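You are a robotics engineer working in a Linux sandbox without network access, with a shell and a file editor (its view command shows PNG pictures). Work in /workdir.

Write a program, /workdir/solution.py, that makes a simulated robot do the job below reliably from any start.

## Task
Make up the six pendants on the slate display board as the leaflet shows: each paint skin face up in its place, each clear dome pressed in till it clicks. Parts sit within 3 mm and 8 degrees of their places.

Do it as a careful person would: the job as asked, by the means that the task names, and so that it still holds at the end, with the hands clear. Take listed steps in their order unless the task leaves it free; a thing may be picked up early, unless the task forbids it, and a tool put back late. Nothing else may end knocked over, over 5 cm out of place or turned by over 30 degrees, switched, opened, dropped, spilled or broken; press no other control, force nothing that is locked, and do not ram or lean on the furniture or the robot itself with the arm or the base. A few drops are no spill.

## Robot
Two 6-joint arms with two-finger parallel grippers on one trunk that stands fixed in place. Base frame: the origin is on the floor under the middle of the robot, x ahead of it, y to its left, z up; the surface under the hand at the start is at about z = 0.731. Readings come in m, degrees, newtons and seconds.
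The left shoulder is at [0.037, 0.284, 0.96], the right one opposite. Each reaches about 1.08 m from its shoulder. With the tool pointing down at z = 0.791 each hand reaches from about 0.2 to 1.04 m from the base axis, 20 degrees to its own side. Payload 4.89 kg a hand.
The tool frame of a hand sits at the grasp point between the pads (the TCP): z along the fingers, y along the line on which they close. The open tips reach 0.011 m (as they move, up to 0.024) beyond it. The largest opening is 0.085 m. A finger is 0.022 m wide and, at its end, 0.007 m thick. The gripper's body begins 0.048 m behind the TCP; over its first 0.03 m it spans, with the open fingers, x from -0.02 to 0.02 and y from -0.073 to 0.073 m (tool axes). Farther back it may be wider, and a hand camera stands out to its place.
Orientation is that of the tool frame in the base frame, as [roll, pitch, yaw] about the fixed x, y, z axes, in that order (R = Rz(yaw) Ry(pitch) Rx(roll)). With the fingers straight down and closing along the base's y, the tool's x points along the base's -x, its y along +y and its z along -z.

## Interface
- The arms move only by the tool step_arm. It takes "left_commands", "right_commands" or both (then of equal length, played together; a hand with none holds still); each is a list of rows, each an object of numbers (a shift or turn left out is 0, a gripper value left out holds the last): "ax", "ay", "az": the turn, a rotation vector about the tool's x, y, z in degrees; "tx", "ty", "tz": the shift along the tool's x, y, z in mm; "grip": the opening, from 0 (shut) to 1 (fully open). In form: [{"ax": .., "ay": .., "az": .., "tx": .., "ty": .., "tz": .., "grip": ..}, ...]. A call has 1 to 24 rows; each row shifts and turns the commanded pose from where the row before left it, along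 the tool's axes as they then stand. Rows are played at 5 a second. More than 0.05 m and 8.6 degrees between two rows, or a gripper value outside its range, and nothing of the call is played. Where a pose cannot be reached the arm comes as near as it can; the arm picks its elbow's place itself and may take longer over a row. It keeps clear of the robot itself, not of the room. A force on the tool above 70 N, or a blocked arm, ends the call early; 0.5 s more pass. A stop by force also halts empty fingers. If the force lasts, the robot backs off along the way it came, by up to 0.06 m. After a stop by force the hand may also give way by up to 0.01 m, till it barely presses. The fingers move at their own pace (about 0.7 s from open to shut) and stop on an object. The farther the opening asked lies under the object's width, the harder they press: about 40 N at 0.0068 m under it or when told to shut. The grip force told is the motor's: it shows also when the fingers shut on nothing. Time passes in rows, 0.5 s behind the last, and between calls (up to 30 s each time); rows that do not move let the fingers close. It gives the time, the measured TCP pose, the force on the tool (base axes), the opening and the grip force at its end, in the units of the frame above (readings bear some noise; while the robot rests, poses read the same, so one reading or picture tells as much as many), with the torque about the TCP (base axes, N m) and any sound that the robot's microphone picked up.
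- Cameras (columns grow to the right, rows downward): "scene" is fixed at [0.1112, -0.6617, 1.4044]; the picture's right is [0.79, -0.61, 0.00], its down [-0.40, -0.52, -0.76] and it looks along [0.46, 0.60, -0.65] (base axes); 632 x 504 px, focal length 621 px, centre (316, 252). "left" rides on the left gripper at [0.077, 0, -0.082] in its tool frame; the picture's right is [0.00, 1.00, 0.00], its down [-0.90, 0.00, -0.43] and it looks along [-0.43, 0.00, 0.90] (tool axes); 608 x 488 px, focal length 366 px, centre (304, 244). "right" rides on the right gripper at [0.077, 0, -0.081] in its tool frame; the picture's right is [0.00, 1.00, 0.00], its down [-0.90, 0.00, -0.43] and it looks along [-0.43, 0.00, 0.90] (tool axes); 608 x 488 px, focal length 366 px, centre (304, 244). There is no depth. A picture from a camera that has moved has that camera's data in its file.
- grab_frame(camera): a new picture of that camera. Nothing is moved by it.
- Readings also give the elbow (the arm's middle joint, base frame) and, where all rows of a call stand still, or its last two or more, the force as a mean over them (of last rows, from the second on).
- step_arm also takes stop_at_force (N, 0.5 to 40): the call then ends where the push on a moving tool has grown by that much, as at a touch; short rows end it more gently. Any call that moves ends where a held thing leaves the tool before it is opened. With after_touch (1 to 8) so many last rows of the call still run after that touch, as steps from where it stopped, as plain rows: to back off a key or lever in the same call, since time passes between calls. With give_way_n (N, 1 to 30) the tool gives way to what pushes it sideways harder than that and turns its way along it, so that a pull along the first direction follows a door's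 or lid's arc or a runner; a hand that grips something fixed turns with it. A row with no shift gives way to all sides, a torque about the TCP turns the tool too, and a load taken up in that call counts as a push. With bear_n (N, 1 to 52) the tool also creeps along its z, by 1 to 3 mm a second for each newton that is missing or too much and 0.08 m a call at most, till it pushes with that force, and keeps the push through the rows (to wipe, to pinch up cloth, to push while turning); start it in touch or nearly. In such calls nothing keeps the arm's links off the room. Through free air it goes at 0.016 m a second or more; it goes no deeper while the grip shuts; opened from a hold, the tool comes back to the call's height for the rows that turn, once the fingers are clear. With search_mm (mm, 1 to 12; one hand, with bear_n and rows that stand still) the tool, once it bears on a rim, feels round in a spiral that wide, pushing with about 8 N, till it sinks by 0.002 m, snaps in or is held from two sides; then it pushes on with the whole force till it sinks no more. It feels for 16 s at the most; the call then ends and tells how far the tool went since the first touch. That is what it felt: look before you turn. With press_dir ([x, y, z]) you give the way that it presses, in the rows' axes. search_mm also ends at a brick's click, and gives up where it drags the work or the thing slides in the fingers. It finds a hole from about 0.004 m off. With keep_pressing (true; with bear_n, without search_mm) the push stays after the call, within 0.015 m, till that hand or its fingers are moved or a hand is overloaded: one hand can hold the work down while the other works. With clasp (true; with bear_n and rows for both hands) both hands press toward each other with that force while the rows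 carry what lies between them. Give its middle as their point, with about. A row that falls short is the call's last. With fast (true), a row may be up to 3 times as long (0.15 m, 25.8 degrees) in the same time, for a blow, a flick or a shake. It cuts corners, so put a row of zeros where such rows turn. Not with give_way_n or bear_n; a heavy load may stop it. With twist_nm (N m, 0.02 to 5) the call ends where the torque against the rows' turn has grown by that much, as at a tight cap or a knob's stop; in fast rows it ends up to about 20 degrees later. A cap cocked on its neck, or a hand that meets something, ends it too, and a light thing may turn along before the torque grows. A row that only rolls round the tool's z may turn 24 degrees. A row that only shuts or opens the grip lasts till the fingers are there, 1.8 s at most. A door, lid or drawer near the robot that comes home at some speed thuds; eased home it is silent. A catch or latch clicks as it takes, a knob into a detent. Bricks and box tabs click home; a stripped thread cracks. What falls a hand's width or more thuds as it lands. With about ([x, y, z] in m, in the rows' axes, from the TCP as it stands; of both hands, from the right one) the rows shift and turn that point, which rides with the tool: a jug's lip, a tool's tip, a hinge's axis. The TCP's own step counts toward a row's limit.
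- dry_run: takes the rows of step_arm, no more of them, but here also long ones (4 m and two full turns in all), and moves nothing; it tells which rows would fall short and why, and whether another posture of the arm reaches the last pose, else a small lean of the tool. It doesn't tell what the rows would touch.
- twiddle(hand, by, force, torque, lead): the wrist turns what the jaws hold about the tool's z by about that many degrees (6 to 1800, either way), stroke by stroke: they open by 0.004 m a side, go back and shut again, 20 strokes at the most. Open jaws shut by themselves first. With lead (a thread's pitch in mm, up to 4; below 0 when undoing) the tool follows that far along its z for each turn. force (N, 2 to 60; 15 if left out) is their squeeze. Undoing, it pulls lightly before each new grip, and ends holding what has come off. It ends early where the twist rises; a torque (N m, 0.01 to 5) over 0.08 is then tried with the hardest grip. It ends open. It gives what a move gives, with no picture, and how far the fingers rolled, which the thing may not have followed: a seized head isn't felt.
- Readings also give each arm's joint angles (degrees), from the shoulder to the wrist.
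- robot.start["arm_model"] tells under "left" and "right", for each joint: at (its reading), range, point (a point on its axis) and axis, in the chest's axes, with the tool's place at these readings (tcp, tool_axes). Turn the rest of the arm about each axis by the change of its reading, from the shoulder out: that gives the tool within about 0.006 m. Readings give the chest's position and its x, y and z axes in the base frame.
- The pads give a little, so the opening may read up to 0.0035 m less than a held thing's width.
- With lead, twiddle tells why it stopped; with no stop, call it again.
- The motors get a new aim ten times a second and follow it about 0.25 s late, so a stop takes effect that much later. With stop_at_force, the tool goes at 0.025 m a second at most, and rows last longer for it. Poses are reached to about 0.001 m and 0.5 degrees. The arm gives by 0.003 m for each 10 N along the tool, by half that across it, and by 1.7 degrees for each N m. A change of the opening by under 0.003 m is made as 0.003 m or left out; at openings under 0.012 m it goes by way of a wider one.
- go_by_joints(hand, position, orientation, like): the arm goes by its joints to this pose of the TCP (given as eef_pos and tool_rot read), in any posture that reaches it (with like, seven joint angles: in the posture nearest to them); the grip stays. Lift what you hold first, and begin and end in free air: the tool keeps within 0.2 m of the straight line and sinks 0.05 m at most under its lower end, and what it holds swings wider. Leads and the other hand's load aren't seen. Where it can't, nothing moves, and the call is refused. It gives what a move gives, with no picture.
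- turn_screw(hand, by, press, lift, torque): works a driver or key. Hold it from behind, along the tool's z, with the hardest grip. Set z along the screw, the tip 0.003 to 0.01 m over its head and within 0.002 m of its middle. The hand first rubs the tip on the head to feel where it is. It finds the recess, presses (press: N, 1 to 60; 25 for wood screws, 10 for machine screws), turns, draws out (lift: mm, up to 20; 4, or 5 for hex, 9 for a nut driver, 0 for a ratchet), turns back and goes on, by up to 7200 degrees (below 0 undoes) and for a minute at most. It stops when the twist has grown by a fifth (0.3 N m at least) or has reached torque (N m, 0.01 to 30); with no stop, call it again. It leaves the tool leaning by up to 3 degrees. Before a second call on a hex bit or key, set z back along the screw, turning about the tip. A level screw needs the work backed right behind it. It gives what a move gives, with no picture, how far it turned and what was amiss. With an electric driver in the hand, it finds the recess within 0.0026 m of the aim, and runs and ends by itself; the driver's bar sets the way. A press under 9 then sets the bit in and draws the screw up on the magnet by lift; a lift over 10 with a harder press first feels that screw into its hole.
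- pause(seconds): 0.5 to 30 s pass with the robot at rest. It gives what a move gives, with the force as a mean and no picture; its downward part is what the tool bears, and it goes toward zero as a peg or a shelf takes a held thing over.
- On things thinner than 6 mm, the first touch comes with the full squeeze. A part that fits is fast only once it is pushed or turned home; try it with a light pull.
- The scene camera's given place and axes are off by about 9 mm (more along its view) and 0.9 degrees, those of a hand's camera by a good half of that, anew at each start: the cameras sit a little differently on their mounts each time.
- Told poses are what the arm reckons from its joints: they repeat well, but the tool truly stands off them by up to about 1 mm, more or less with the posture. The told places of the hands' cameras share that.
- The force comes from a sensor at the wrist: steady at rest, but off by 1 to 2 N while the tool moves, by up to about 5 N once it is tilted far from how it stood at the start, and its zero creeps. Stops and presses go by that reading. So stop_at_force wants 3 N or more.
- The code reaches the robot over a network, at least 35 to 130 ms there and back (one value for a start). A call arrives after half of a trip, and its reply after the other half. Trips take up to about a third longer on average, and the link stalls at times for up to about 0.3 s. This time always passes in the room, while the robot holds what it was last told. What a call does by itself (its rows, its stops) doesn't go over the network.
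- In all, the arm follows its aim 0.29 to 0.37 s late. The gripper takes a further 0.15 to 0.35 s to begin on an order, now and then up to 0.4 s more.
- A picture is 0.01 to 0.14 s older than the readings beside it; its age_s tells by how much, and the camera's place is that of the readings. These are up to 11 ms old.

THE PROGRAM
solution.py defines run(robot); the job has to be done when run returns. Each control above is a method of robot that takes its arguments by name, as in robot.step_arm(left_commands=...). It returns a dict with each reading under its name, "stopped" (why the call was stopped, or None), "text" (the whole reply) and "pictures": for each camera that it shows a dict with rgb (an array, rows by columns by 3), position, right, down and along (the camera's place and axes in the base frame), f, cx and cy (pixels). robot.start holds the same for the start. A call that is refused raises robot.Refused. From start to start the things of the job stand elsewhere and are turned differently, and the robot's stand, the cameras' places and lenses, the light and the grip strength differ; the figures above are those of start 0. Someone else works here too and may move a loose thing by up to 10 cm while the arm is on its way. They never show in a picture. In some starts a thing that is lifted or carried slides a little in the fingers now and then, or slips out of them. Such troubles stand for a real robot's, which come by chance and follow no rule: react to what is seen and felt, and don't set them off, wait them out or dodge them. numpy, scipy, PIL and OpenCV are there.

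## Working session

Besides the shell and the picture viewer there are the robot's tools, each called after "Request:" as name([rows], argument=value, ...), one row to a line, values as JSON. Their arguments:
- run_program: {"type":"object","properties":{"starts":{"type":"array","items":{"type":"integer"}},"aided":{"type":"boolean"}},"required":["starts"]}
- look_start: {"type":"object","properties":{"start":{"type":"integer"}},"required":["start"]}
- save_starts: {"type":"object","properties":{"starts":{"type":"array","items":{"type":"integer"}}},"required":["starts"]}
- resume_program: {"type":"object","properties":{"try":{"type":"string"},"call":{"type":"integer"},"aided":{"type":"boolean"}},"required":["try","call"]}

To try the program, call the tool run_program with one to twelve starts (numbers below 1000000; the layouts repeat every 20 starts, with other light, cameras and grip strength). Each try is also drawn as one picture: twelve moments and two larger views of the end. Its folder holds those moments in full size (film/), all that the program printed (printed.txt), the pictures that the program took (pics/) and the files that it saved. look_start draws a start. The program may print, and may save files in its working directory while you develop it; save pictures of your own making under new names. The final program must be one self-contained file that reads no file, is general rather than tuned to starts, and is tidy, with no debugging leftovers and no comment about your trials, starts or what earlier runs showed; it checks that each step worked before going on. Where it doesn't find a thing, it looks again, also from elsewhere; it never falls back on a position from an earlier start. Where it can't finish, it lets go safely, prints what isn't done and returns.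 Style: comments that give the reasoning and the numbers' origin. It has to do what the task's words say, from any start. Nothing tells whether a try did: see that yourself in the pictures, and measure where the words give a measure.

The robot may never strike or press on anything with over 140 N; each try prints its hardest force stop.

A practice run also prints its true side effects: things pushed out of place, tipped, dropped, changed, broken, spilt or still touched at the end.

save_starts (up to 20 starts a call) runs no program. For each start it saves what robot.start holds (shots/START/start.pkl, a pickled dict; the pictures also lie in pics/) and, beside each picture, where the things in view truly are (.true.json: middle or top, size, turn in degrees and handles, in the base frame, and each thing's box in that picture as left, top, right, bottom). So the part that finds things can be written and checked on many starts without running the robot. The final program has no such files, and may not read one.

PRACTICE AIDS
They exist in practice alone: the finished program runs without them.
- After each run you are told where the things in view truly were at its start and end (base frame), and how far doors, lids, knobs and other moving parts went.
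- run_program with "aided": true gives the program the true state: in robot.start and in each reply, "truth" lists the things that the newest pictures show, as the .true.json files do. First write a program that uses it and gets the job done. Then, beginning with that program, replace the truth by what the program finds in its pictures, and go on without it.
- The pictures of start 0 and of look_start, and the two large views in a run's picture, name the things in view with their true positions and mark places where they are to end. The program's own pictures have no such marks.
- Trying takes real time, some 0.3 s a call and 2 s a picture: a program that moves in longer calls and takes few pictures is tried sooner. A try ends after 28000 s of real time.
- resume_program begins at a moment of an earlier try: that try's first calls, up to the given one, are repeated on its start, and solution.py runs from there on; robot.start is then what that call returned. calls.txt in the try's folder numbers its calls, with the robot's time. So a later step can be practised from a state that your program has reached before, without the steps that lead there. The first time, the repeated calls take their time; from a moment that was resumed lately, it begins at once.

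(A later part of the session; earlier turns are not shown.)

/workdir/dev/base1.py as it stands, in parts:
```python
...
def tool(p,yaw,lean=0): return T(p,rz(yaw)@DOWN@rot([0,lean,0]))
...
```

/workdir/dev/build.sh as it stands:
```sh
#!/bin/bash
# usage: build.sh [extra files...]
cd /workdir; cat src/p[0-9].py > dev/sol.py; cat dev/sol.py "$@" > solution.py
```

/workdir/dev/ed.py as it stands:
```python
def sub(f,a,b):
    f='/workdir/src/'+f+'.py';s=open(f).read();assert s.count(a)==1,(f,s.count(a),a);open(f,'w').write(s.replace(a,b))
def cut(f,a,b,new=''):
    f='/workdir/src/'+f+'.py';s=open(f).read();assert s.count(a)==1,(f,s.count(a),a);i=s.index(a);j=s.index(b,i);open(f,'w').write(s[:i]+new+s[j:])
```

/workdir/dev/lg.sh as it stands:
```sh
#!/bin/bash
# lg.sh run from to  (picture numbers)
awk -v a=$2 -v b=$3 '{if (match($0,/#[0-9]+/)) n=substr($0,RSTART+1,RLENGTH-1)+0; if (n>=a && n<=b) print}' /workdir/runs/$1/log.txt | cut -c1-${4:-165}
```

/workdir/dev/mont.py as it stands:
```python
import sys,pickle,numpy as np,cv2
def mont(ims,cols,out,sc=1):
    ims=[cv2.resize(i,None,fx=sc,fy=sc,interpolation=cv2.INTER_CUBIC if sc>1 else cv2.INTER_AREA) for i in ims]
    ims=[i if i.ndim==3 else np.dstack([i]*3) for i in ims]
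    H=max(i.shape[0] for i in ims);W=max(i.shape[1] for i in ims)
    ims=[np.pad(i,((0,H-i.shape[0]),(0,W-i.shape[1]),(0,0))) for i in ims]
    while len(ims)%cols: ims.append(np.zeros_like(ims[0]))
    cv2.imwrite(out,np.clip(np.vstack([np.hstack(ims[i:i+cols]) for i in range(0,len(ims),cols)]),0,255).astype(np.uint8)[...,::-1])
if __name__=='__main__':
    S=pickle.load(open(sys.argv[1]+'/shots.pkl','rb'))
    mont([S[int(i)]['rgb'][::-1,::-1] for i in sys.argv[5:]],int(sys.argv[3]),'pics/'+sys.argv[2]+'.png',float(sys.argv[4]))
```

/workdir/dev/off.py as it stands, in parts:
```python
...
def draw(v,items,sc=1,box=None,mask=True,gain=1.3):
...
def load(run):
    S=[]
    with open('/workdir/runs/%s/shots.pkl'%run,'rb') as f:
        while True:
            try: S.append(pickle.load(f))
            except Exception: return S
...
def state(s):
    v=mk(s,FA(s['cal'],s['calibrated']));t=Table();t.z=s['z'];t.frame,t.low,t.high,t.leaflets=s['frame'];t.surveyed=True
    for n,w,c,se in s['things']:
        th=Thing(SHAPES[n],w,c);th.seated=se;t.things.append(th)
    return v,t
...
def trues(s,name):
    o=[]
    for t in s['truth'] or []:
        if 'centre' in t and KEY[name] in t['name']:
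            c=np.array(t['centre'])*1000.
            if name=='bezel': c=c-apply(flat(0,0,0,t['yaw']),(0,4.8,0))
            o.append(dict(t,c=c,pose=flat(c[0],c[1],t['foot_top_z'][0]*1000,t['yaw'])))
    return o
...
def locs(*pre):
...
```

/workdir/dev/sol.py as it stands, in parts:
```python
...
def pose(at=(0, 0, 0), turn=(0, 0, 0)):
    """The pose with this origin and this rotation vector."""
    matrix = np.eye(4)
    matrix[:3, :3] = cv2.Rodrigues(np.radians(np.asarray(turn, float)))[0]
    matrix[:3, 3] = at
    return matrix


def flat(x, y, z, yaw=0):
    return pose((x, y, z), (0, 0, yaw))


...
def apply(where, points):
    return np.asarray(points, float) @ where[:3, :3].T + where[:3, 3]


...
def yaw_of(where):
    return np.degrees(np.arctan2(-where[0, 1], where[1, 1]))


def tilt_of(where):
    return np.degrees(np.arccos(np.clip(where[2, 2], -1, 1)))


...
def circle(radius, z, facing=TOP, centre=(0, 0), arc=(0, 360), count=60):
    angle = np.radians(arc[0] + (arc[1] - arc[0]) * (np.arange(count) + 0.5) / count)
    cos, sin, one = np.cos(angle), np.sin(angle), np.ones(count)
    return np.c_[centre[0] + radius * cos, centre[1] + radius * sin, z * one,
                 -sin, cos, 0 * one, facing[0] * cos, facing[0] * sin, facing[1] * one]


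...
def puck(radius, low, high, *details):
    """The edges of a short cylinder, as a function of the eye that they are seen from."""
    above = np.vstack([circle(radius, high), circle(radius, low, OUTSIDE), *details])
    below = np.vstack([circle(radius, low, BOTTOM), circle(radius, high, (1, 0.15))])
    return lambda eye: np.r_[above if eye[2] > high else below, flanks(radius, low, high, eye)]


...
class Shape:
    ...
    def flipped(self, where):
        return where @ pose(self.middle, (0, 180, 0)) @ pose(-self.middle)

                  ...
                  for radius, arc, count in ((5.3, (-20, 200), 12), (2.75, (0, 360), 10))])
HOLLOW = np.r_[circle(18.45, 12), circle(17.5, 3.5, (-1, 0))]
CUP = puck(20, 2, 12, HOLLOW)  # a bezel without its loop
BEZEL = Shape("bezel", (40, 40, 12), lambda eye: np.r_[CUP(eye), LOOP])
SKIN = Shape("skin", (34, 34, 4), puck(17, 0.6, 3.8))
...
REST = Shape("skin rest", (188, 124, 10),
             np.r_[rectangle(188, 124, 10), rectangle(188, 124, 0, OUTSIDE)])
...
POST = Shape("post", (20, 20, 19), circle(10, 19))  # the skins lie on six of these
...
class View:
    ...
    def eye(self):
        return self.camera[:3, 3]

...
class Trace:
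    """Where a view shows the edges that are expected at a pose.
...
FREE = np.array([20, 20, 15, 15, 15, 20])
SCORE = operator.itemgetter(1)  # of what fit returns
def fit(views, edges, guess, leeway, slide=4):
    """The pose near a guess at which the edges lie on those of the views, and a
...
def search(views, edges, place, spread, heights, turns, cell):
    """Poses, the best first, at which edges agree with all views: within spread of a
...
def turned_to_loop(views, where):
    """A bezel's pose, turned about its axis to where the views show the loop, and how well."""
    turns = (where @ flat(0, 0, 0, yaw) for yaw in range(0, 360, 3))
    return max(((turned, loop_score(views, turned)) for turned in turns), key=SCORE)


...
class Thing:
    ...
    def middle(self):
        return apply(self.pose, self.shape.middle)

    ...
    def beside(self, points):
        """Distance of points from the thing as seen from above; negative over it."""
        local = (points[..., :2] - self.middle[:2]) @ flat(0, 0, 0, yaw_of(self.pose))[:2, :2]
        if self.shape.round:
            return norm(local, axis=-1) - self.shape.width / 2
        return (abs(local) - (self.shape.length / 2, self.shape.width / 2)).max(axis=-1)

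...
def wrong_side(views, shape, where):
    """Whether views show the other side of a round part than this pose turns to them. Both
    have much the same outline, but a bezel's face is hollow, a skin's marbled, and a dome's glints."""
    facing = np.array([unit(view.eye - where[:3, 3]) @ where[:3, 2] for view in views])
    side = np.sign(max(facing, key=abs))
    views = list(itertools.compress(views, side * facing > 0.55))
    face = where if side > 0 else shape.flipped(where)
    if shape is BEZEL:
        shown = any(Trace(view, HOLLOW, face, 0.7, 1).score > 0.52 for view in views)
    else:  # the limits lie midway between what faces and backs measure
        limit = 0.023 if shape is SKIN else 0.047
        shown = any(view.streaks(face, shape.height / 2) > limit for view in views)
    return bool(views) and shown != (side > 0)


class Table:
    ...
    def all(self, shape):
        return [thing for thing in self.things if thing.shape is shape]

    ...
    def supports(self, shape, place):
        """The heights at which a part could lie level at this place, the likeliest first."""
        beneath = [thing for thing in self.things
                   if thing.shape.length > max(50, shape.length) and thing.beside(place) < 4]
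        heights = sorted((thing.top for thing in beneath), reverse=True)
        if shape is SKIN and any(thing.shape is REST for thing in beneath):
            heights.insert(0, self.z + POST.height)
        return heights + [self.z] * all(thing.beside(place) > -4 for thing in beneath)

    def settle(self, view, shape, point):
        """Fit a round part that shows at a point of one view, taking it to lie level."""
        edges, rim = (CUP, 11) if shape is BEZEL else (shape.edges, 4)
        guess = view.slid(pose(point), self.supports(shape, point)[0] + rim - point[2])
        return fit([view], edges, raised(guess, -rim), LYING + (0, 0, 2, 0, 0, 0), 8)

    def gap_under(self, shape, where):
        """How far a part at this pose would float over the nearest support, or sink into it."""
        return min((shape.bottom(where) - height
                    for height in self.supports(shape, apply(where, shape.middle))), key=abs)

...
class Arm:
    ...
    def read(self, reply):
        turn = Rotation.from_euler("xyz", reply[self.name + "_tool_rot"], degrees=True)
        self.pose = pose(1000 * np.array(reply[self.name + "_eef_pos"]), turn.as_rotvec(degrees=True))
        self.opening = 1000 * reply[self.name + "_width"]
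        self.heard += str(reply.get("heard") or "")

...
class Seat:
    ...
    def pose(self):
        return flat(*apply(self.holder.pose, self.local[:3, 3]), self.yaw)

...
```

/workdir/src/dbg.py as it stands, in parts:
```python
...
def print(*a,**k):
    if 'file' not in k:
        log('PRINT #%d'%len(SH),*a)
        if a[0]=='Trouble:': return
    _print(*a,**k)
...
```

View /workdir/pics/a.png

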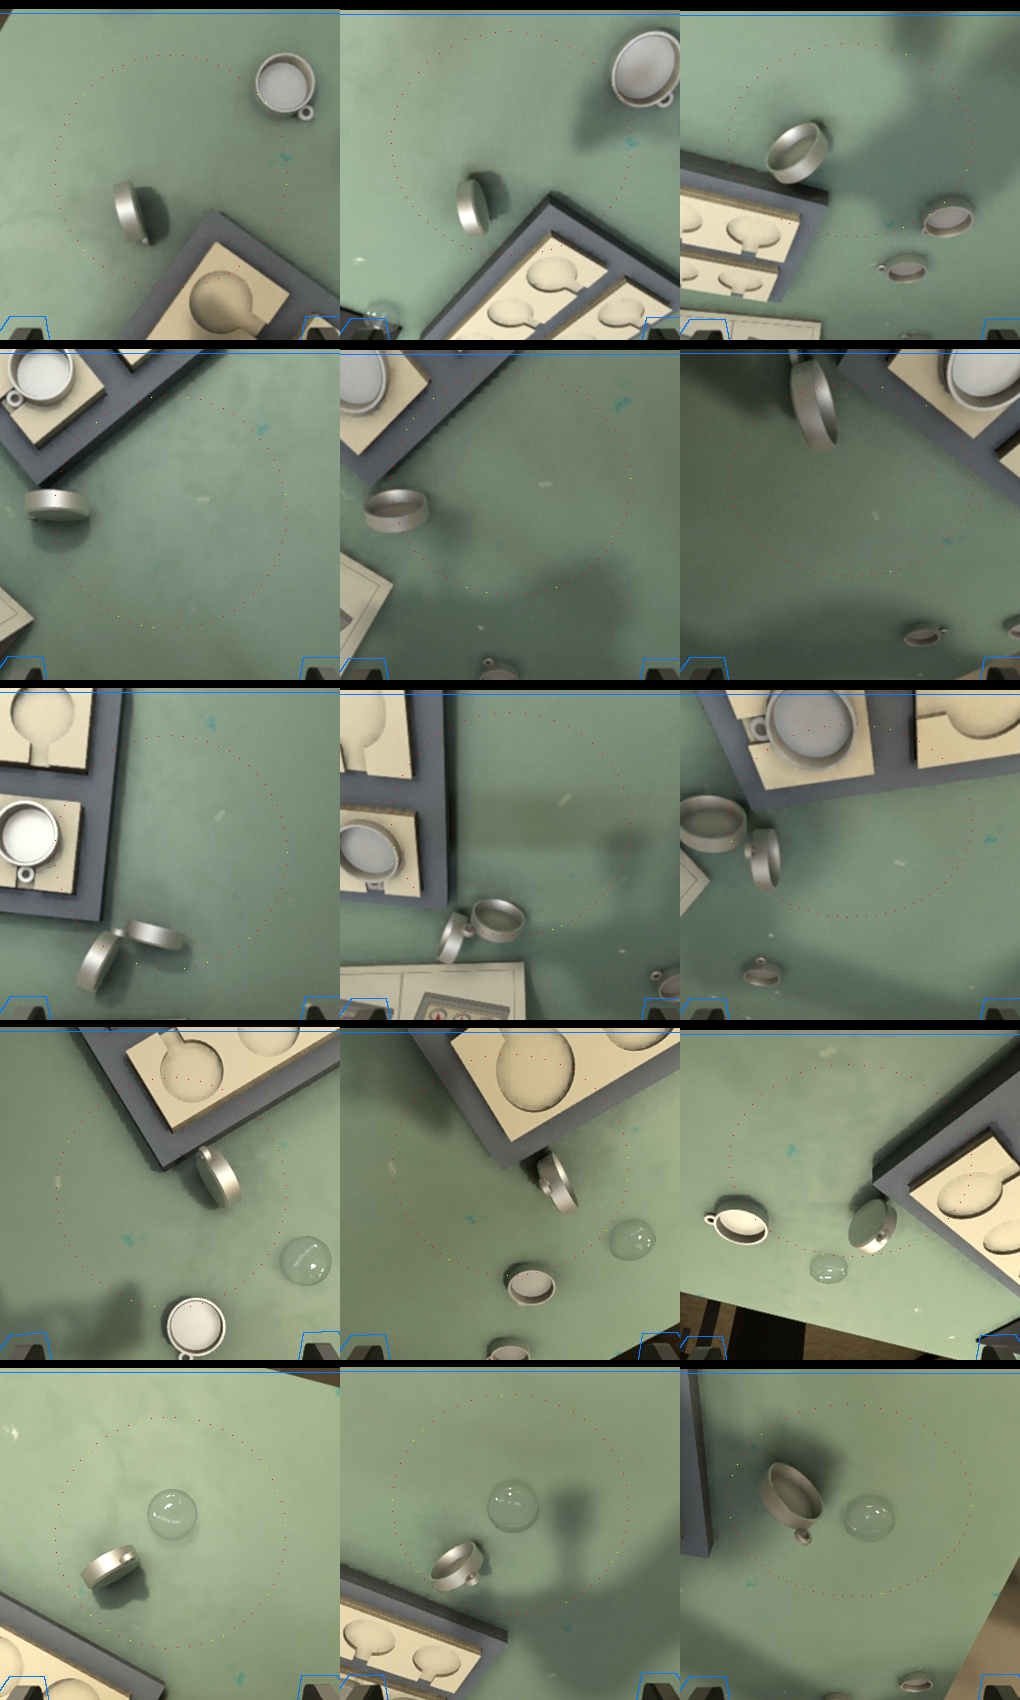

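```bash
cd /workdir; dev/build.sh; cd dev; cat > t54.py <<'E'
from off import *
import sol
turns=[flat(0,0,0,way)@pose(turn=(tilt,0,0)) for tilt in range(66,171,12) for way in np.arange(0,360,360/max(1,int(25*np.sin(np.radians(tilt)))))]
for r,i,V,tb,q,T in locs('023'):
    T=[t for t in T if t['tilt']==90]
    if not T or q.shape is not BEZEL: continue
    print(r,i,T[0]['c'])
    for cell in (1,1.6):
        t0=time.time();G=search(V,CUP,q.middle,80,tb.z+np.arange(-5,48,2.5*cell),turns,cell);t1=time.time()-t0
        rank=[k for k,g in enumerate(G) if min(norm(apply(g,BEZEL.middle)-t['c']) for t in T)<14]
        print('  cell',cell,len(G),'rank',rank,'%.1fs'%t1)
        for k in sorted(set(rank[:1]+[0,1,2])):
            if k>=len(G): continue
            w,s=fit(V,CUP,G[k],FREE,7);print('     ',k,apply(w,BEZEL.middle)-(0,0,tb.z),'t%.0f %.2f'%(tilt_of(w),s),np.array([Trace(v,CUP,w).score for v in V]),wrong_side(V,BEZEL,w),'loop %.2f gap %.1f'%(turned_to_loop(V,w)[1],tb.gap_under(BEZEL,w)))
E
python t54.py
```

```text
023207 40 [523.47 221.11 759.  ]
  cell 1 177 rank [0, 5, 10, 15, 35] 27.3s
      0 [519.53 222.47  20.59] t104 0.31 [0.28 0.3  0.35] False loop 0.40 gap -0.0
      1 [599.35 217.15  20.43] t168 0.37 [0.49 0.31 0.34] False loop 0.31 gap -7.6
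      2 [590.35 226.08  30.29] t164 0.26 [0.2  0.32 0.25] False loop 0.36 gap 1.2
  cell 1.6 57 rank [0, 5] 9.7s
      0 [518.13 219.85  19.6 ] t80 0.35 [0.32 0.3  0.41] False loop 0.41 gap -0.9
      1 [601.91 217.89  24.22] t163 0.38 [0.59 0.31 0.29] False loop 0.36 gap -5.4
      2 [509.62 336.03  26.15] t90 0.24 [0.24 0.21 0.29] True loop 0.51 gap 6.4
023207 54 [723.4  307.16 759.  ]
  cell 1 105 rank [0, 1, 6] 28.0s
      0 [716.08 300.87  18.07] t98 0.28 [0.27 0.36 0.27] False loop 0.39 gap -2.3
      1 [716.02 305.22  25.45] t97 0.23 [0.21 0.21 0.27] False loop 0.67 gap 5.1
      2 [681.4  268.2   10.72] t115 0.19 [0.12 0.23 0.22] False loop 0.45 gap -27.7
  cell 1.6 37 rank [0] 10.0s
      0 [717.24 300.98  12.5 ] t105 0.23 [0.13 0.31 0.31] False loop 0.44 gap -8.2
      1 [681.04 268.17  10.34] t115 0.18 [0.13 0.22 0.2 ] False loop 0.44 gap -28.1
      2 [669.96 269.97  29.52] t64 0.19 [0.15 0.14 0.3 ] True loop 0.44 gap -9.0
023207 68 [717.2 319.  764. ]
  cell 1 204 rank [3, 5, 53, 60, 62, 73] 28.1s
      0 [685.13 247.33   7.82] t90 0.22 [0.18 0.19 0.3 ] False loop 0.41 gap -30.0
      1 [681.6  237.05  26.11] t151 0.31 [0.31 0.27 0.38] False loop 0.34 gap -6.8
      2 [699.76 282.63   1.36] t92 0.26 [0.24 0.28 0.25] False loop 0.76 gap -18.6
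      3 [717.7  322.19  16.61] t77 0.26 [0.21 0.33 0.23] True loop 0.47 gap -4.0
  cell 1.6 60 rank [1, 28] 10.2s
      0 [685.19 247.42   7.75] t89 0.21 [0.19 0.18 0.32] False loop 0.43 gap -30.1
      1 [724.65 324.55  15.05] t122 0.28 [0.28 0.36 0.2 ] False loop 0.35 gap -5.1
      2 [699.64 282.53   1.73] t92 0.26 [0.23 0.29 0.28] False loop 0.74 gap -18.3
023212 40 [569.  253.2 769. ]
  cell 1 140 rank [5, 7, 11, 43, 110, 127] 28.4s
      0 [494.28 324.77   6.21] t160 0.41 [0.38 0.43 0.43] False loop 0.41 gap -6.2
      1 [634.39 238.17  25.  ] t165 0.43 [0.4  0.68 0.28] False loop 0.30 gap -4.0
      2 [634.28 239.98   1.55] t128 0.29 [0.15 0.27 0.72] False loop 0.75 gap -35.7
      5 [566.4  259.38  20.89] t80 0.30 [0.3 0.4 0.3] True loop 0.39 gap 0.4
  cell 1.6 55 rank [4, 5, 6] 10.4s
      0 [494.25 324.81   6.23] t160 0.41 [0.38 0.43 0.43] False loop 0.42 gap -6.1
      1 [634.51 238.37  19.79] t154 0.32 [0.27 0.46 0.24] False loop 0.30 gap -12.4
      2 [654.87 296.38  27.78] t100 0.27 [0.33 0.29 0.2 ] False loop 0.61 gap 7.3
      4 [567.66 257.82  12.22] t139 0.27 [0.27 0.2  0.28] False loop 0.44 gap -5.2
023212 65 [536.6  212.84 769.  ]
  cell 1 151 rank [2, 12, 19, 31] 28.3s
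      0 [540.59 221.22   6.8 ] t150 0.30 [0.28 0.3  0.31] False loop 0.37 gap -8.5
      1 [488.96 233.59   6.37] t152 0.36 [0.34 0.31 0.21] False loop 0.35 gap -8.4
      2 [541.65 215.74  19.9 ] t91 0.59 [0.61 0.59 0.58] False loop 0.46 gap 0.0
  cell 1.6 50 rank [8] 10.1s
      0 [490.61 232.03   5.9 ] t163 0.35 [0.49 0.29 0.33] False loop 0.32 gap -5.6
      1 [539.7  218.64  12.97] t153 0.29 [0.32 0.22 0.33] False loop 0.37 gap -1.3
      2 [577.5  210.23  47.97] t102 0.19 [0.21 0.19 0.19] False loop 0.40 gap 27.4
      8 [529.09 215.18  29.55] t79 0.19 [0.15 0.21 0.22] True loop 0.40 gap 9.0
023212 105 [586.76  67.75 767.  ]
  cell 1 284 rank [4, 120, 137, 210] 28.0s
      0 [635.37 122.22  23.47] t180 0.71 [0.34 0.48 0.48] False loop 0.36 gap -0.5
      1 [616.37 115.38  50.71] t90 0.47 [0.68 0.66 0.24] True loop 0.59 gap 3.9
      2 [688.67  38.32  14.26] t100 0.25 [0.32 0.23 0.23] False loop 0.55 gap -6.3
      4 [587.07  72.59  20.06] t89 0.58 [0.42 0.61 0.74] False loop 0.57 gap 0.2
  cell 1.6 90 rank [3] 9.9s
      0 [616.38 115.32  50.28] t90 0.47 [0.69 0.64 0.25] True loop 0.63 gap 3.5
      1 [635.37 122.22  23.48] t180 0.71 [0.34 0.48 0.48] False loop 0.34 gap -0.5
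      2 [688.52  38.19  14.06] t100 0.26 [0.31 0.21 0.24] False loop 0.55 gap -6.5
      3 [588.89  73.57  19.9 ] t91 0.59 [0.55 0.54 0.67] False loop 0.64 gap 0.1
```

```bash
cd /workdir/dev; cat > t55.py <<'E'
from off import *
import sol
def TT(tilts,n=25): return [flat(0,0,0,way)@pose(turn=(tilt,0,0)) for tilt in tilts for way in np.arange(0,360,360/max(1,int(n*np.sin(np.radians(tilt)))))]
turns=TT(range(66,171,12));coarse=TT((65,90,120,150),16)
for r,i,V,tb,q,T in locs(sys.argv[1]):
    T=[t for t in T if t['tilt']==90]
    if not T: continue
    sh=q.shape;E=CUP if sh is BEZEL else sh.edges
    t0=time.time();G=search(V,E,q.middle,80,tb.z+np.arange(5,48,3.2),coarse,1.3);t1=time.time()-t0
    G=[g for g in G if -8<tb.gap_under(sh,g)<12];H=[]
    for g in G:
        m=apply(g,sh.middle)
        if all(norm(m-h)>14 for h in H): H.append(m)
    rank=[k for k,m in enumerate(H) if min(norm(m-t['c']) for t in T)<16]
    print(r,i,T[0]['c'],len(G),'rank',rank,'%.1fs'%t1)
    for k in sorted(set(rank[:1]+[0,1,2])):
        m=H[k];t0=time.time();L=search(V,E,m,12,m[2]-sh.middle[2]+np.arange(-10,11,2),turns,1)[:3]
        if not L: continue
        F=[fit(V,E,x,FREE,3) for g in L for x in (g,sh.flipped(g))];w,s=max(F,key=SCORE)
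        print('    ','*' if k in rank else ' ',k,apply(w,sh.middle)-(0,0,tb.z),'t%.0f %.2f'%(tilt_of(w),s),np.array([f[1] for f in F]),wrong_side(V,sh,w),'loop %.2f gap %.1f'%(turned_to_loop(V,w)[1],tb.gap_under(sh,w)),'%.1fs'%(time.time()-t0))
E
(python t55.py 023_start207 > /tmp/a.txt & python t55.py 023_start212 >/tmp/b.txt; wait); cat /tmp/a.txt /tmp/b.txt
```

```text
023207 40 [523.47 221.11 759.  ] 42 rank [1] 3.7s
       0 [600.57 218.08  27.89] t163 0.42 [0.41 0.27 0.42 0.29 0.27 0.19] False loop 0.35 gap -1.6 4.1s
     * 1 [517.68 219.04  19.37] t91 0.56 [0.56 0.52 0.35 0.36 0.26 0.27] False loop 0.69 gap -0.5 4.0s
       2 [526.72 352.65  13.57] t161 0.37 [0.37 0.33 0.27 0.3  0.34 0.25] False loop 0.35 gap 1.5 4.0s
023207 54 [723.4  307.16 759.  ] 19 rank [0] 3.6s
     * 0 [716.6  303.31  19.21] t89 0.55 [0.53 0.55 0.33 0.31 0.22 0.25] False loop 0.42 gap -0.7 4.0s
       1 [679.06 268.85   9.79] t91 0.28 [0.23 0.25 0.24 0.18 0.23 0.28] False loop 0.51 gap -28.0 4.1s
       2 [618.78 262.97  26.34] t104 0.23 [0.19 0.22 0.2  0.23 0.19 0.2 ] False loop 0.45 gap -12.3 4.0s
023207 68 [717.2 319.  764. ] 35 rank [1, 8] 3.6s
       0 [679.82 229.5   30.87] t166 0.53 [0.53 0.43 0.23 0.18] False loop 0.69 gap 2.2 3.9s
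     * 1 [721.6  322.86  19.15] t90 0.55 [0.53 0.55 0.27 0.25 0.26 0.25] False loop 0.50 gap -0.6 4.0s
       2 [687.72 286.59  26.31] t102 0.34 [0.34 0.34 0.32 0.32 0.27 0.3 ] False loop 0.90 gap 5.7 4.0s
023212 40 [569.  253.2 769. ] 29 rank [2] 3.8s
       0 [488.14 320.87  16.2 ] t156 0.45 [0.43 0.3  0.45 0.34 0.22 0.22] True loop 0.52 gap 2.5 4.1s
       1 [626.57 243.07  52.59] t54 0.24 [0.23 0.2  0.22 0.24] True loop 0.38 gap 6.1 4.0s
     * 2 [566.55 258.34  20.29] t90 0.57 [0.57 0.37 0.26 0.25 0.34 0.33] False loop 0.54 gap 0.5 4.0s
023212 65 [536.6  212.84 769.  ] 28 rank [0, 7] 3.6s
     * 0 [541.65 215.74  19.9 ] t91 0.59 [0.59 0.58 0.26 0.23 0.27 0.25] False loop 0.48 gap 0.0 4.1s
       1 [490.94 228.7   14.02] t159 0.29 [0.27 0.25 0.29 0.27 0.19 0.24] False loop 0.35 gap 1.3 4.1s
       2 [581.45 205.41  36.84] t79 0.32 [0.32 0.28 0.27 0.25 0.29 0.31] False loop 0.57 gap 16.3 4.1s
023212 105 [586.76  67.75 767.  ] 63 rank [3, 29] 3.6s
       0 [616.36 113.19  44.69] t90 0.48 [0.48 0.18 0.39 0.36 0.4  0.36] True loop 0.61 gap -2.1 4.0s
       1 [635.17 122.46  28.49] t164 0.49 [0.42 0.31 0.49 0.4  0.26 0.23] False loop 0.36 gap -0.6 4.0s
       2 [651.89 115.07  68.97] t79 0.37 [0.37 0.24 0.26 0.2  0.27 0.17] False loop 0.40 gap 21.4 4.0s
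     * 3 [590.08  74.09  19.94] t79 0.36 [0.36 0.31 0.33 0.27 0.21 0.18] False loop 0.81 gap -0.6 4.0s
023212 139 [608.   6. 768.] 34 rank [0] 3.5s
     * 0 [607.77   4.85  23.38] t91 0.59 [0.59 0.26 0.34 0.37 0.36 0.25] False loop 0.44 gap 0.2 3.9s
       1 [617.79 105.52  37.29] t83 0.39 [0.25 0.34 0.39 0.24 0.31 0.29] False loop 0.97 gap 1.4 3.9s
       2 [617.8  105.57  37.25] t83 0.39 [0.39 0.24 0.35 0.26 0.27 0.32] False loop 0.97 gap 1.3 3.8s
```

```bash
cd /workdir/dev; python - <<'E'
from ed import *
cut('p1','HOLLOW = np.r_','BEZEL = Shape','''WALL = puck(20, 2, 12, circle(18.45, 12))


def floor_edges(eye):
    """As much of the edge of a bezel's floor as shows through its mouth."""
    floor = circle(17.5, 3.5, (-1, 0))
    in_mouth = floor[:, :2] + (eye[:2] - floor[:, :2]) * (12 - 3.5) / max(eye[2] - 3.5, 1)
    return floor[norm(in_mouth, axis=1) < 18.45]


def cup_edges(eye):
    """A bezel without its loop."""
    return np.r_[WALL(eye), floor_edges(eye)]


''')
import re
for f in('p1','p3'):
    p='/workdir/src/%s.py'%f;s=open(p).read();s=re.sub(r'\bCUP\b','cup_edges',s).replace('HOLLOW, face, 0.7, 1','floor_edges, face, 1, 1');open(p,'w').write(s)
cut('p3','        heights = sorted((thing.top for thing in beneath), reverse=True)','    def settle','''        heights = [self.z + POST.height for thing in beneath if (shape, thing.shape) == (SKIN, REST)]
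        for thing in sorted(beneath, key=lambda thing: -thing.top):
            heights.append(thing.top)
            if thing.beside(place) < -4:
                return heights
        return heights + [self.z]

''')
E
cd ..; dev/build.sh; cd dev; cat > t56.py <<'E'
from off import *
import sol
def TT(tilts,n=25): return [flat(0,0,0,way)@pose(turn=(tilt,0,0)) for tilt in tilts for way in np.arange(0,360,360/max(1,int(n*np.sin(np.radians(tilt)))))]
I=[]
for r,i,V,tb,q,T in locs('023'):
    T=[t for t in T if t['tilt']==90]
    if not T or q.shape is not BEZEL: continue
    sh=q.shape;m=T[0]['c'];o=[]
    for low,high in ((2,12),(1,12),(.3,12),(.3,11.6)):
        sol.WALL=puck(20,low,high,circle(18.45,12));E=cup_edges
        L=search(V,E,m,12,[tb.z+10,tb.z+12],TT([90],60),1)[:1]
        F=[fit(V,E,x,FREE,3) for g in L for x in (g,sh.flipped(g))];w,s=max(F,key=SCORE);o+=[f[1] for f in F]
        if low==1: I+=[np.ascontiguousarray(draw(v,[(E,w)],3,130,False)) for v in V]
    print(r,i,np.array(o))
mont(I,6,'/workdir/pics/a.png',1)
E
python t56.py
```

```text
023207 40 [0.57 0.56 0.56 0.56 0.51 0.51 0.55 0.53]
023207 54 [0.56 0.56 0.56 0.58 0.55 0.53 0.58 0.53]
023207 68 [0.61 0.53 0.58 0.55 0.54 0.48 0.52 0.55]
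023212 40 [0.61 0.52 0.53 0.61 0.54 0.56 0.58 0.56]
023212 65 [0.61 0.6  0.59 0.57 0.52 0.55 0.55 0.54]
023212 105 [0.63 0.61 0.57 0.55 0.54 0.57 0.56 0.54]
```

View /workdir/pics/a.png

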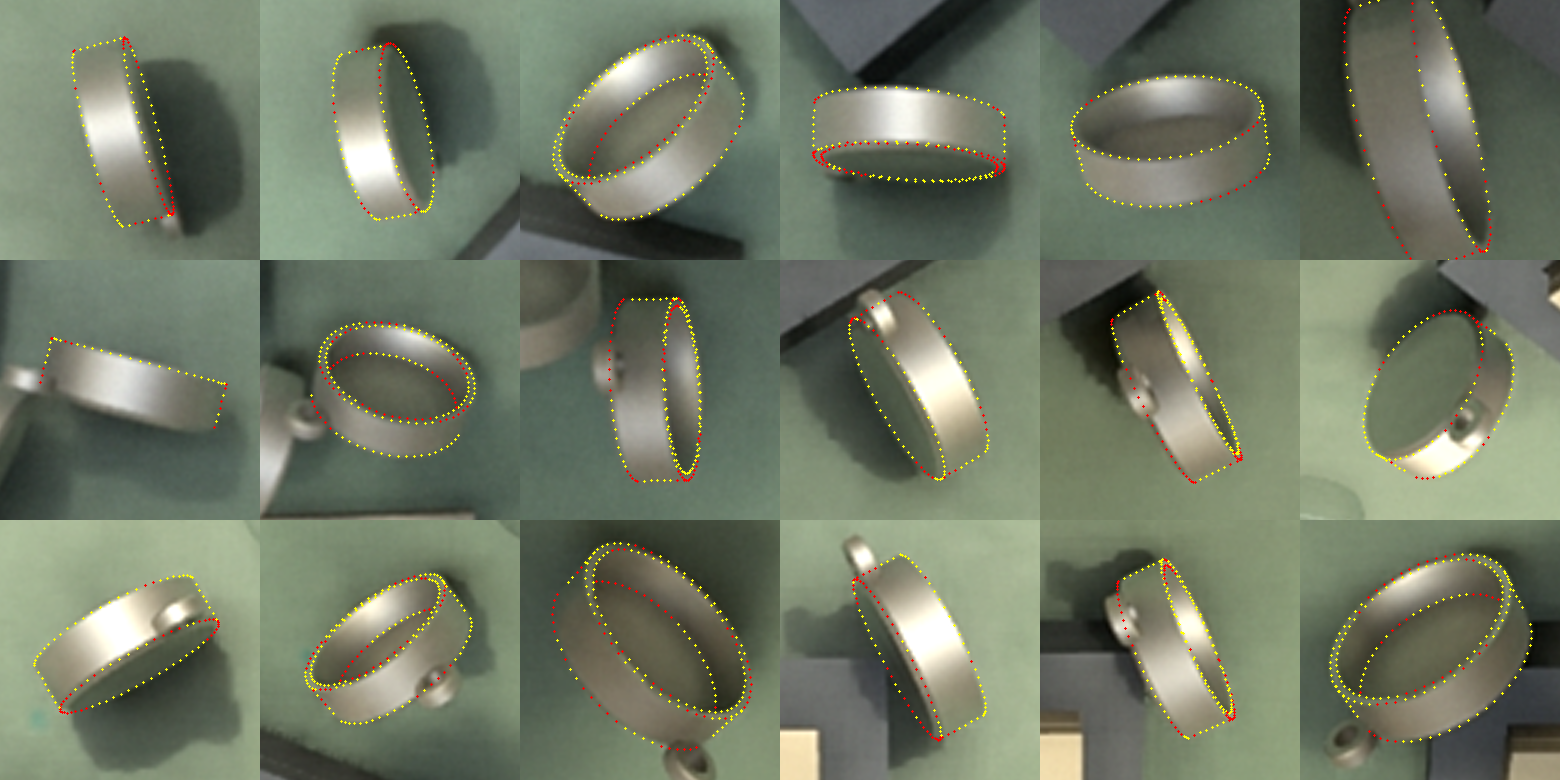

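```bash
cd /workdir/dev; ./lg.sh 023_start207 572 582 150; ./lg.sh 023_start207 602 612 170; cat vc.py; python vc.py /workdir/pics/a.png 4 130 1.5 023207:574,575,576,577,602,603,604,605,606,607,608,609
```

```text
3282.9 examine #572 (685.1 -3.4 752.3 y-180.0 t0.0) level True 
3282.9 INJECT dome 90 [550.3   83.35 742.26] h 0
3282.9 pick right cost 37.2 open 48 tool (685.5 -0.5 780.5 y-97.5 t155.0) -> (558.2 69.7 752.7 y-60.0 t115.0)
3298.3 lower touch False tips 19.0
3301.7 picked #572  []
3306.8 hold #573 w33.6 at [-0.93  0.03 23.41] d [0. 0. 0.] rot [-0. -0. -0.] sc 0.23 0.24
3309.8 lower touch True tips 19.4 foot 18.4
3313.0 lay_down LAID (547.8 87.7 742.3 y-142.5 t0.0)
3313.0 find === dome of the red pendant try 2 #574 (591.0 115.3 752.3 y-0.0 t0.0)
3328.1 LOC3 dome 574 575 591 115 -0 None 80 True
3328.1 examine #576 (535.6 97.5 742.3 y180.0 t0.0) level True 
3328.1 pick left cost 5.8 open 47 tool (535.6 97.5 768.5 y60.0 t180.0) -> (679.8 230.3 798.8 y69.1 t180.0)
3366.4 lower touch False tips 4.6
3370.0 picked #577 (535.7 98.4 742.3 y180.0 t0.1) 0.44 
3370.0 PRINT #578 Trouble: the fingers did not close on the part
3380.2 lower touch False tips 43.5
3381.5 press False
3381.5 find === dome of the red pendant try 3 #578 (535.7 98.4 742.3 y180.0 t0.1)
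3385.9 examine #579 (528.6 101.0 742.3 y-180.0 t0.0) level True 
3385.9 pick left cost 6.9 open 49 tool (528.6 101.0 768.5 y75.0 t180.0) -> (679.8 230.3 798.8 y84.1 t180.0)
3401.0 lower touch False tips 5.2
3404.6 picked #580 (528.9 102.4 742.4 y-180.0 t0.2) 0.45 
3404.6 PRINT #581 Trouble: the fingers did not close on the part
3414.6 lower touch False tips 44.1
3415.9 press False
3415.9 find === dome of the red pendant try 4 #581 (528.9 102.4 742.4 y-180.0 t0.2)
3421.7 examine #582 (529.5 101.0 742.3 y180.0 t0.0) level True 
3421.7 pick left cost 0.1 open 49 tool (529.5 101.0 768.5 y135.0 t180.0) -> (679.8 230.3 798.8 y144.1 t180.0)
3436.3 lower touch False tips 4.7
3717.4 find === dome of the green pendant try 1 #602 (741.2 -130.4 748.9 y0.0 t0.2)
3723.4 LOC2 dome 602 603 741 -130 0 None 22 True
3723.4 examine #603 (742.5 -130.0 757.9 y134.8 t18.1) level False 
3723.4 pick left cost 12.6 open 48 tool (750.1 -126.3 780.9 y28.8 t169.9) -> (520.3 192.8 766.7 y15.0 t172.0)
3742.4 lower touch False tips 16.3
3746.5 picked #605 (743.5 -128.7 757.1 y134.8 t17.9) 0.52 (743.9 -128.4 756.9 y134.8 t17.8) 0.45 
3751.5 hold #606 w33.6 at [ 2.95 -0.13 24.08] d [-0.48 -0.3   0.59] rot [-0.3  -0.35  0.04] sc 0.56 0.56
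3753.0 PRINT #607 Trouble: the arm fell short of its goal
3754.3 PRINT #607 Trouble: the arm fell short of its goal
3758.0 hold #607 w33.6 at [ 2.89  0.02 23.99] d [-0.05  0.15 -0.1 ] rot [-0.49 -0.95  0.07] sc 0.53 0.53
3759.4 PRINT #608 Trouble: the arm fell short of its goal
3760.7 PRINT #608 Trouble: the arm fell short of its goal
3760.7 find === dome of the green pendant try 2 #608 (519.4 192.5 801.7 y119.7 t1.3)
3763.6 PRINT #608 Trouble: 1.071764705882353 is not a number from 0 to 1
3772.3 lower touch False tips 43.3
3773.6 press False
3773.6 find === dome of the green pendant try 3 #608 (580.8 211.1 867.9 y122.4 t31.6)
3781.9 examine #610 (601.2 217.9 775.3 y0.0 t180.0) level True 
3822.3 lower touch True tips 22.6
3827.1 drag DRAGGED (572.3 225.7 775.3 y0.0 t180.0)
3827.1 find === dome of the green pendant try 4 #611 (559.2 112.0 737.3 y0.0 t0.0)
3833.4 LOC2 dome 611 612 559 112 0 None 22 True
3833.4 examine #612 (549.8 110.9 740.4 y135.0 t19.3) level False 
3833.4 pick left cost 32.6 open 42 tool (556.9 116.0 768.3 y29.8 t152.7) -> (518.4 192.3 771.4 y15.0 t172.0)
3850.7 lower touch True tips 16.6
from off import *
# usage: vc.py out cols half scale run:idx,... : crops round the aim point (13 deg above the middle), no overlay but loose things
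ims=[];h=int(sys.argv[3]);sc=float(sys.argv[4])
for a in sys.argv[5:]:
    r,ii=a.split(':');S=load(runs(r[:3]+'_start'+r[3:])[0])
    for i in ii.split(','):
        s=S[int(i)];v,t=state(s);cy=160 if 'look' in s['why'] or 'sweep' in s['why'] else 290
        im=draw(v,[(th.shape.edges,th.pose) for th in t.things if not th.seated and th.shape.round],sc,gain=1.25,mask=False)
        im=np.ascontiguousarray(im[int(max(0,cy-h)*sc):int((cy+h)*sc),int((304-h)*sc):int((304+h)*sc)][::-1,::-1])
        cv2.putText(im,'%s #%s'%(r[3:],i),(5,18),0,.55,(255,255,255),2);ims.append(im)
    del S
mont(ims,int(sys.argv[2]),'/workdir/pics/%s.png'%sys.argv[1],1)
```

View /workdir/pics/a.png

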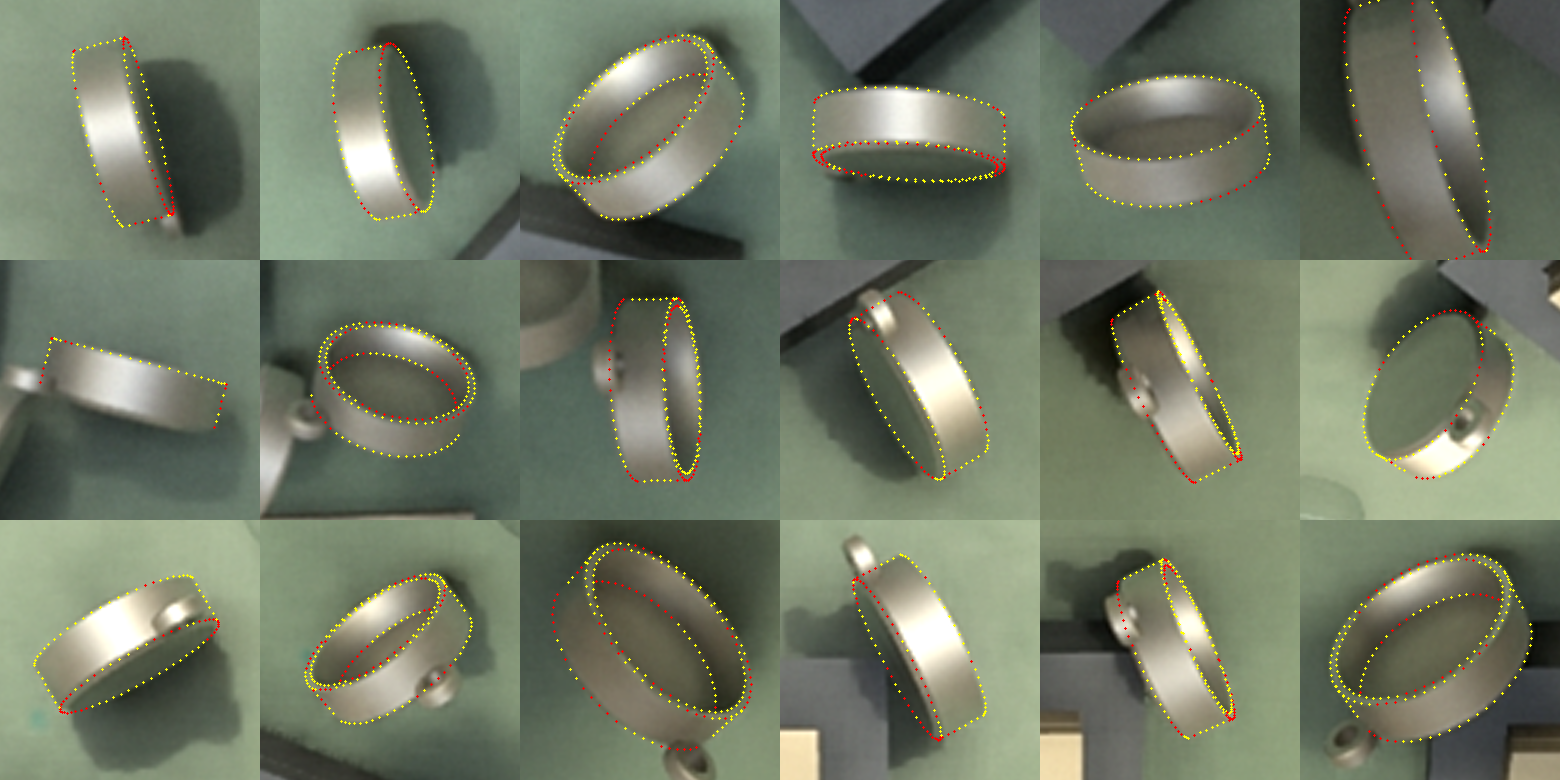

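```bash
cd /workdir/dev; python - <<'E'
from off import *
S=load('023_start207');last=None
for i,s in enumerate(S):
    m=' '.join('%s(%d,%d,%d,y%d)'%(n,*np.round(w[:3,3]/3)*3,round(yaw_of(w)/3)*3) for n,w,c,se in sorted(s['things'],key=lambda t:t[0]) if n=='board' or se and n=='strip')
    if m!=last and i>30: print(i,m,[(t['centre'],t['yaw']) for t in trues(s,'board')],s['why'][-30:])
    last=m
for i in(100,570,602,606): print(i,[(n,w[:3,3].round()) for n,w,c,se in S[i]['things'] if se])
E
./lg.sh 023_start207 597 602 170
```

```text
37 board(654,168,741,y-81) strip(615,162,756,y-81) strip(693,174,756,y-81) [([0.654, 0.168, 0.751], -81.0)] fill/examine/look_twice
638 board(633,171,741,y-75) strip(597,159,756,y-75) strip(672,180,756,y-75) [([0.633, 0.171, 0.751], -75.0)] fill/examine/look_twice
100 [('bezel', array([698., 115., 765.])), ('bezel', array([690., 173., 765.])), ('bezel', array([680., 230., 765.])), ('strip', array([614., 161., 755.])), ('strip', array([693., 173., 755.]))]
570 [('bezel', array([698., 115., 765.])), ('bezel', array([690., 173., 765.])), ('bezel', array([680., 230., 765.])), ('strip', array([614., 161., 755.])), ('strip', array([693., 173., 755.]))]
602 [('dome', array([691., 172., 773.])), ('dome', array([680., 230., 773.])), ('bezel', array([698., 115., 765.])), ('bezel', array([691., 172., 765.])), ('bezel', array([680., 230., 765.])), ('strip', array([614., 161., 755.])), ('strip', array([693., 173., 755.]))]
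606 [('dome', array([691., 172., 773.])), ('dome', array([680., 230., 773.])), ('bezel', array([698., 115., 765.])), ('bezel', array([691., 172., 765.])), ('bezel', array([680., 230., 765.])), ('strip', array([614., 161., 755.])), ('strip', array([693., 173., 755.]))]
3648.4 examine #598 (624.1 412.6 742.3 y90.1 t0.0) level True 
3648.4 pick left cost 0.2 open 49 tool (624.1 412.6 768.5 y120.1 t180.0) -> (689.9 172.6 798.8 y129.1 t180.0)
3686.5 lower touch False tips 4.7
3690.6 picked #600 (624.0 412.6 742.3 y90.1 t0.3) 0.76 (624.1 413.1 742.3 y90.1 t0.3) 0.79 
3694.2 hold #601 w33.9 at [-1.    0.26 26.35] d [-0.02 -0.01  0.44] rot [-1.04  1.94 -0.01] sc 0.50 0.52
3694.2 locate_holder #601 (690.8 172.1 765.2 y-82.2 t0.1) 0.91 TRUE d(-0.5 -0.2) foot765 y-82 t0
3701.3 lower touch True tips 35.0 foot 31.8
3711.9 lower touch True tips 46.1
3715.7 read snap None F[-7.7, 3.0, 27.3]
3717.4 press True
3717.4 find === dome of the green pendant try 1 #602 (741.2 -130.4 748.9 y0.0 t0.2)
3723.4 LOC2 dome 602 603 741 -130 0 None 22 True
```

```bash
cd /workdir; grep -n "37[45][0-9]\.\|376[0-4]\." runs/023_start207/calls.txt | cut -c1-330 | head -14; cd dev; python - <<'E'
from off import *
S=load('023_start207')
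for i in range(604,610): s=S[i];v,t=state(s);print(i,s['hand'],v.tool[:3,3],yaw_of(v.tool),tilt_of(v.tool),s['held'] and (np.linalg.det(s['held'][1]),s['held'][1][:3,3]),s['why'][-40:])
E
python vc.py a 4 130 1.3 023207:574,576,602,603,606,607,609,610
```

```text
1501:1501 3742.4 s step_arm
1502:1502 3744.8 s step_arm
1503:1503 3744.8 s grab_frame
1504:1504 3746.5 s step_arm
1505:1505 3750.4 s step_arm
1506:1506 3751.5 s step_arm
1507:1507 3751.6 s grab_frame
1508:1508 3753.0 s step_arm
1509:1509 3754.3 s step_arm
1510:1510 3755.4 s step_arm
1511:1511 3756.9 s step_arm
1512:1512 3758.0 s step_arm
1513:1513 3758.1 s grab_frame
1514:1514 3759.4 s step_arm
604 left [ 750.2 -126.4  807.5] 28.726334719929316 169.9506306068189 None fill/fill/pick/pick
605 left [ 750.7 -125.3  779.4] 28.743704172723046 169.95999210936364 (np.float64(1.0), array([ 3.96,  0.02, 23.35])) fill/fill/pick/pick
606 left [518.8 191.4 825.5] 15.100000000000016 172.3 (np.float64(1.0000000000000002), array([ 3.42,  0.17, 23.5 ])) fill/fill/lay_down/ch/check_hold
607 left [519.  192.7 825.9] 14.604994459394419 172.16884624214612 (np.float64(1.0000000000000004), array([ 2.95, -0.13, 24.08])) recover/lay_down/ch/check_hold
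608 left [658.5 233.8 953.9] 14.199999999999989 155.4 None fill/examine/look_twice
609 left [591.7 216.6 985.1] 14.19999999999998 165.20000000000002 None fill/fill/examine/look_twice
```

View /workdir/pics/a.png

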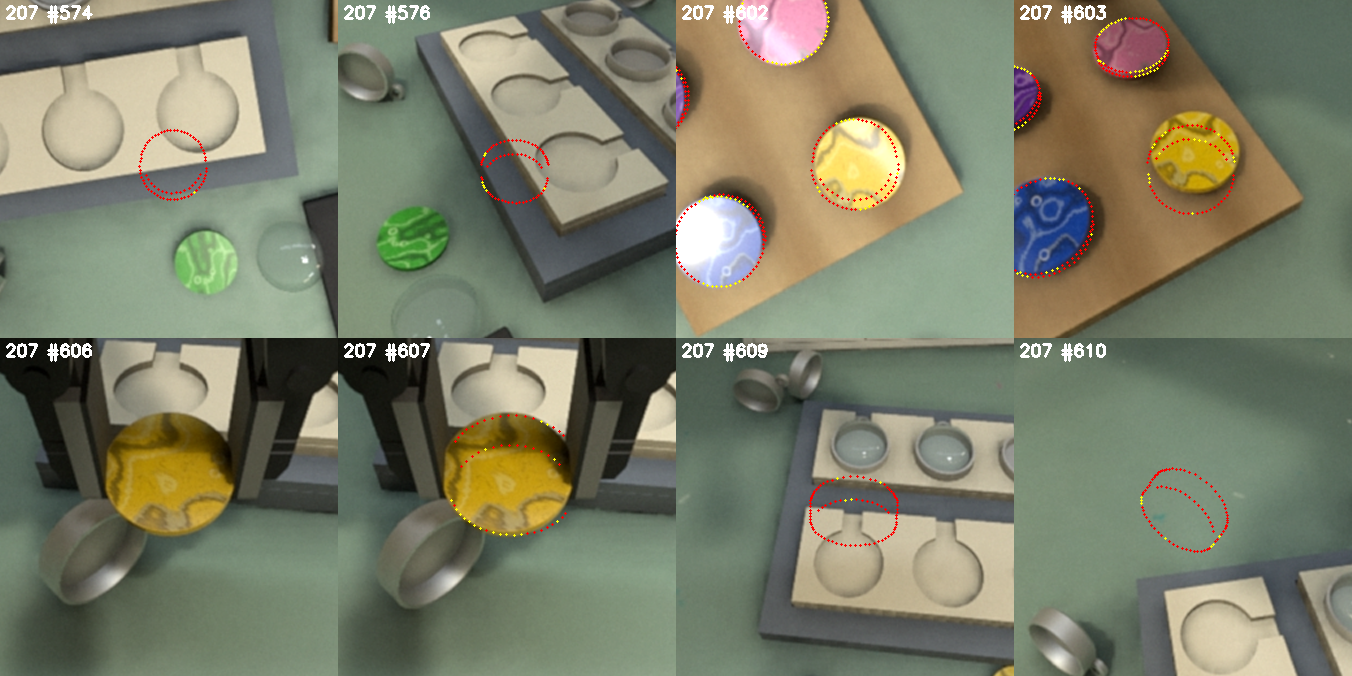

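```bash
cd /workdir/dev; ./lg.sh 023_start207 624 626 170;  ./lg.sh 023_start207 638 646 170
```

```text
4006.9 PRINT #624 Trouble: the fingers did not close on the part
4016.8 lower touch False tips 43.5
4018.1 press False
4018.1 find === dome of the green pendant try 8 #624 (572.3 225.7 775.3 y0.0 t180.0)
4023.9 LOC2 dome 624 625 572 226 0 None 45 True
4023.9 examine #625 (586.5 220.2 773.2 y-0.0 t178.8) level False 
4057.6 lower touch True tips 22.6
4062.4 PRINT #626 Trouble: the arm fell short of its goal
4071.1 lower touch False tips 43.6
4072.4 press False
4072.4 find === dome of the green pendant try 9 #626 (682.6 -127.3 756.8 y-0.0 t0.1)
4077.6 LOC2 dome 626 627 683 -127 -0 None 22 True
4159.5 find === dome of the green pendant try 11 #638 (607.5 108.1 773.7 y0.0 t0.1)
4164.2 examine #639 (604.7 104.4 775.3 y-0.0 t180.0) level True 
4193.2 lower touch True tips 22.6
4198.0 PRINT #640 Trouble: the arm fell short of its goal
4206.7 lower touch False tips 43.5
4208.0 press False
4208.0 find === dome of the green pendant try 12 #640 (592.2 163.3 773.5 y0.0 t0.0)
4212.4 examine #641 (581.5 157.8 775.3 y-0.0 t180.0) level True 
4241.6 lower touch True tips 22.8
4246.6 PRINT #642 Trouble: the arm fell short of its goal
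4255.1 lower touch False tips 43.3
4256.4 press False
4256.4 find === dome of the green pendant try 13 #642 (555.5 142.8 775.3 y-0.0 t180.0)
4262.1 LOC2 dome 642 643 555 143 -0 None 45 True
4262.1 examine #643 (585.0 95.5 775.3 y180.0 t180.0) level True 
4293.7 lower touch True tips 22.6
4298.7 PRINT #644 Trouble: the arm fell short of its goal
4307.2 lower touch False tips 44.1
4308.5 press False
4308.5 find === dome of the green pendant try 14 #644 (572.8 150.4 771.5 y-0.0 t0.1)
4312.9 LOC2 dome 644 645 573 150 -0 None 22 True
4312.9 examine #645 (564.3 145.8 775.3 y-89.6 t174.3) level False 
4342.9 lower touch True tips 22.7
4347.7 PRINT #646 Trouble: the arm fell short of its goal
4356.4 lower touch False tips 43.7
4357.7 press False
4357.7 find === dome of the green pendant try 15 #646 (535.4 138.0 775.3 y-89.6 t174.3)
4378.2 LOC3 dome 646 647 535 139 -90 None 45 True
```

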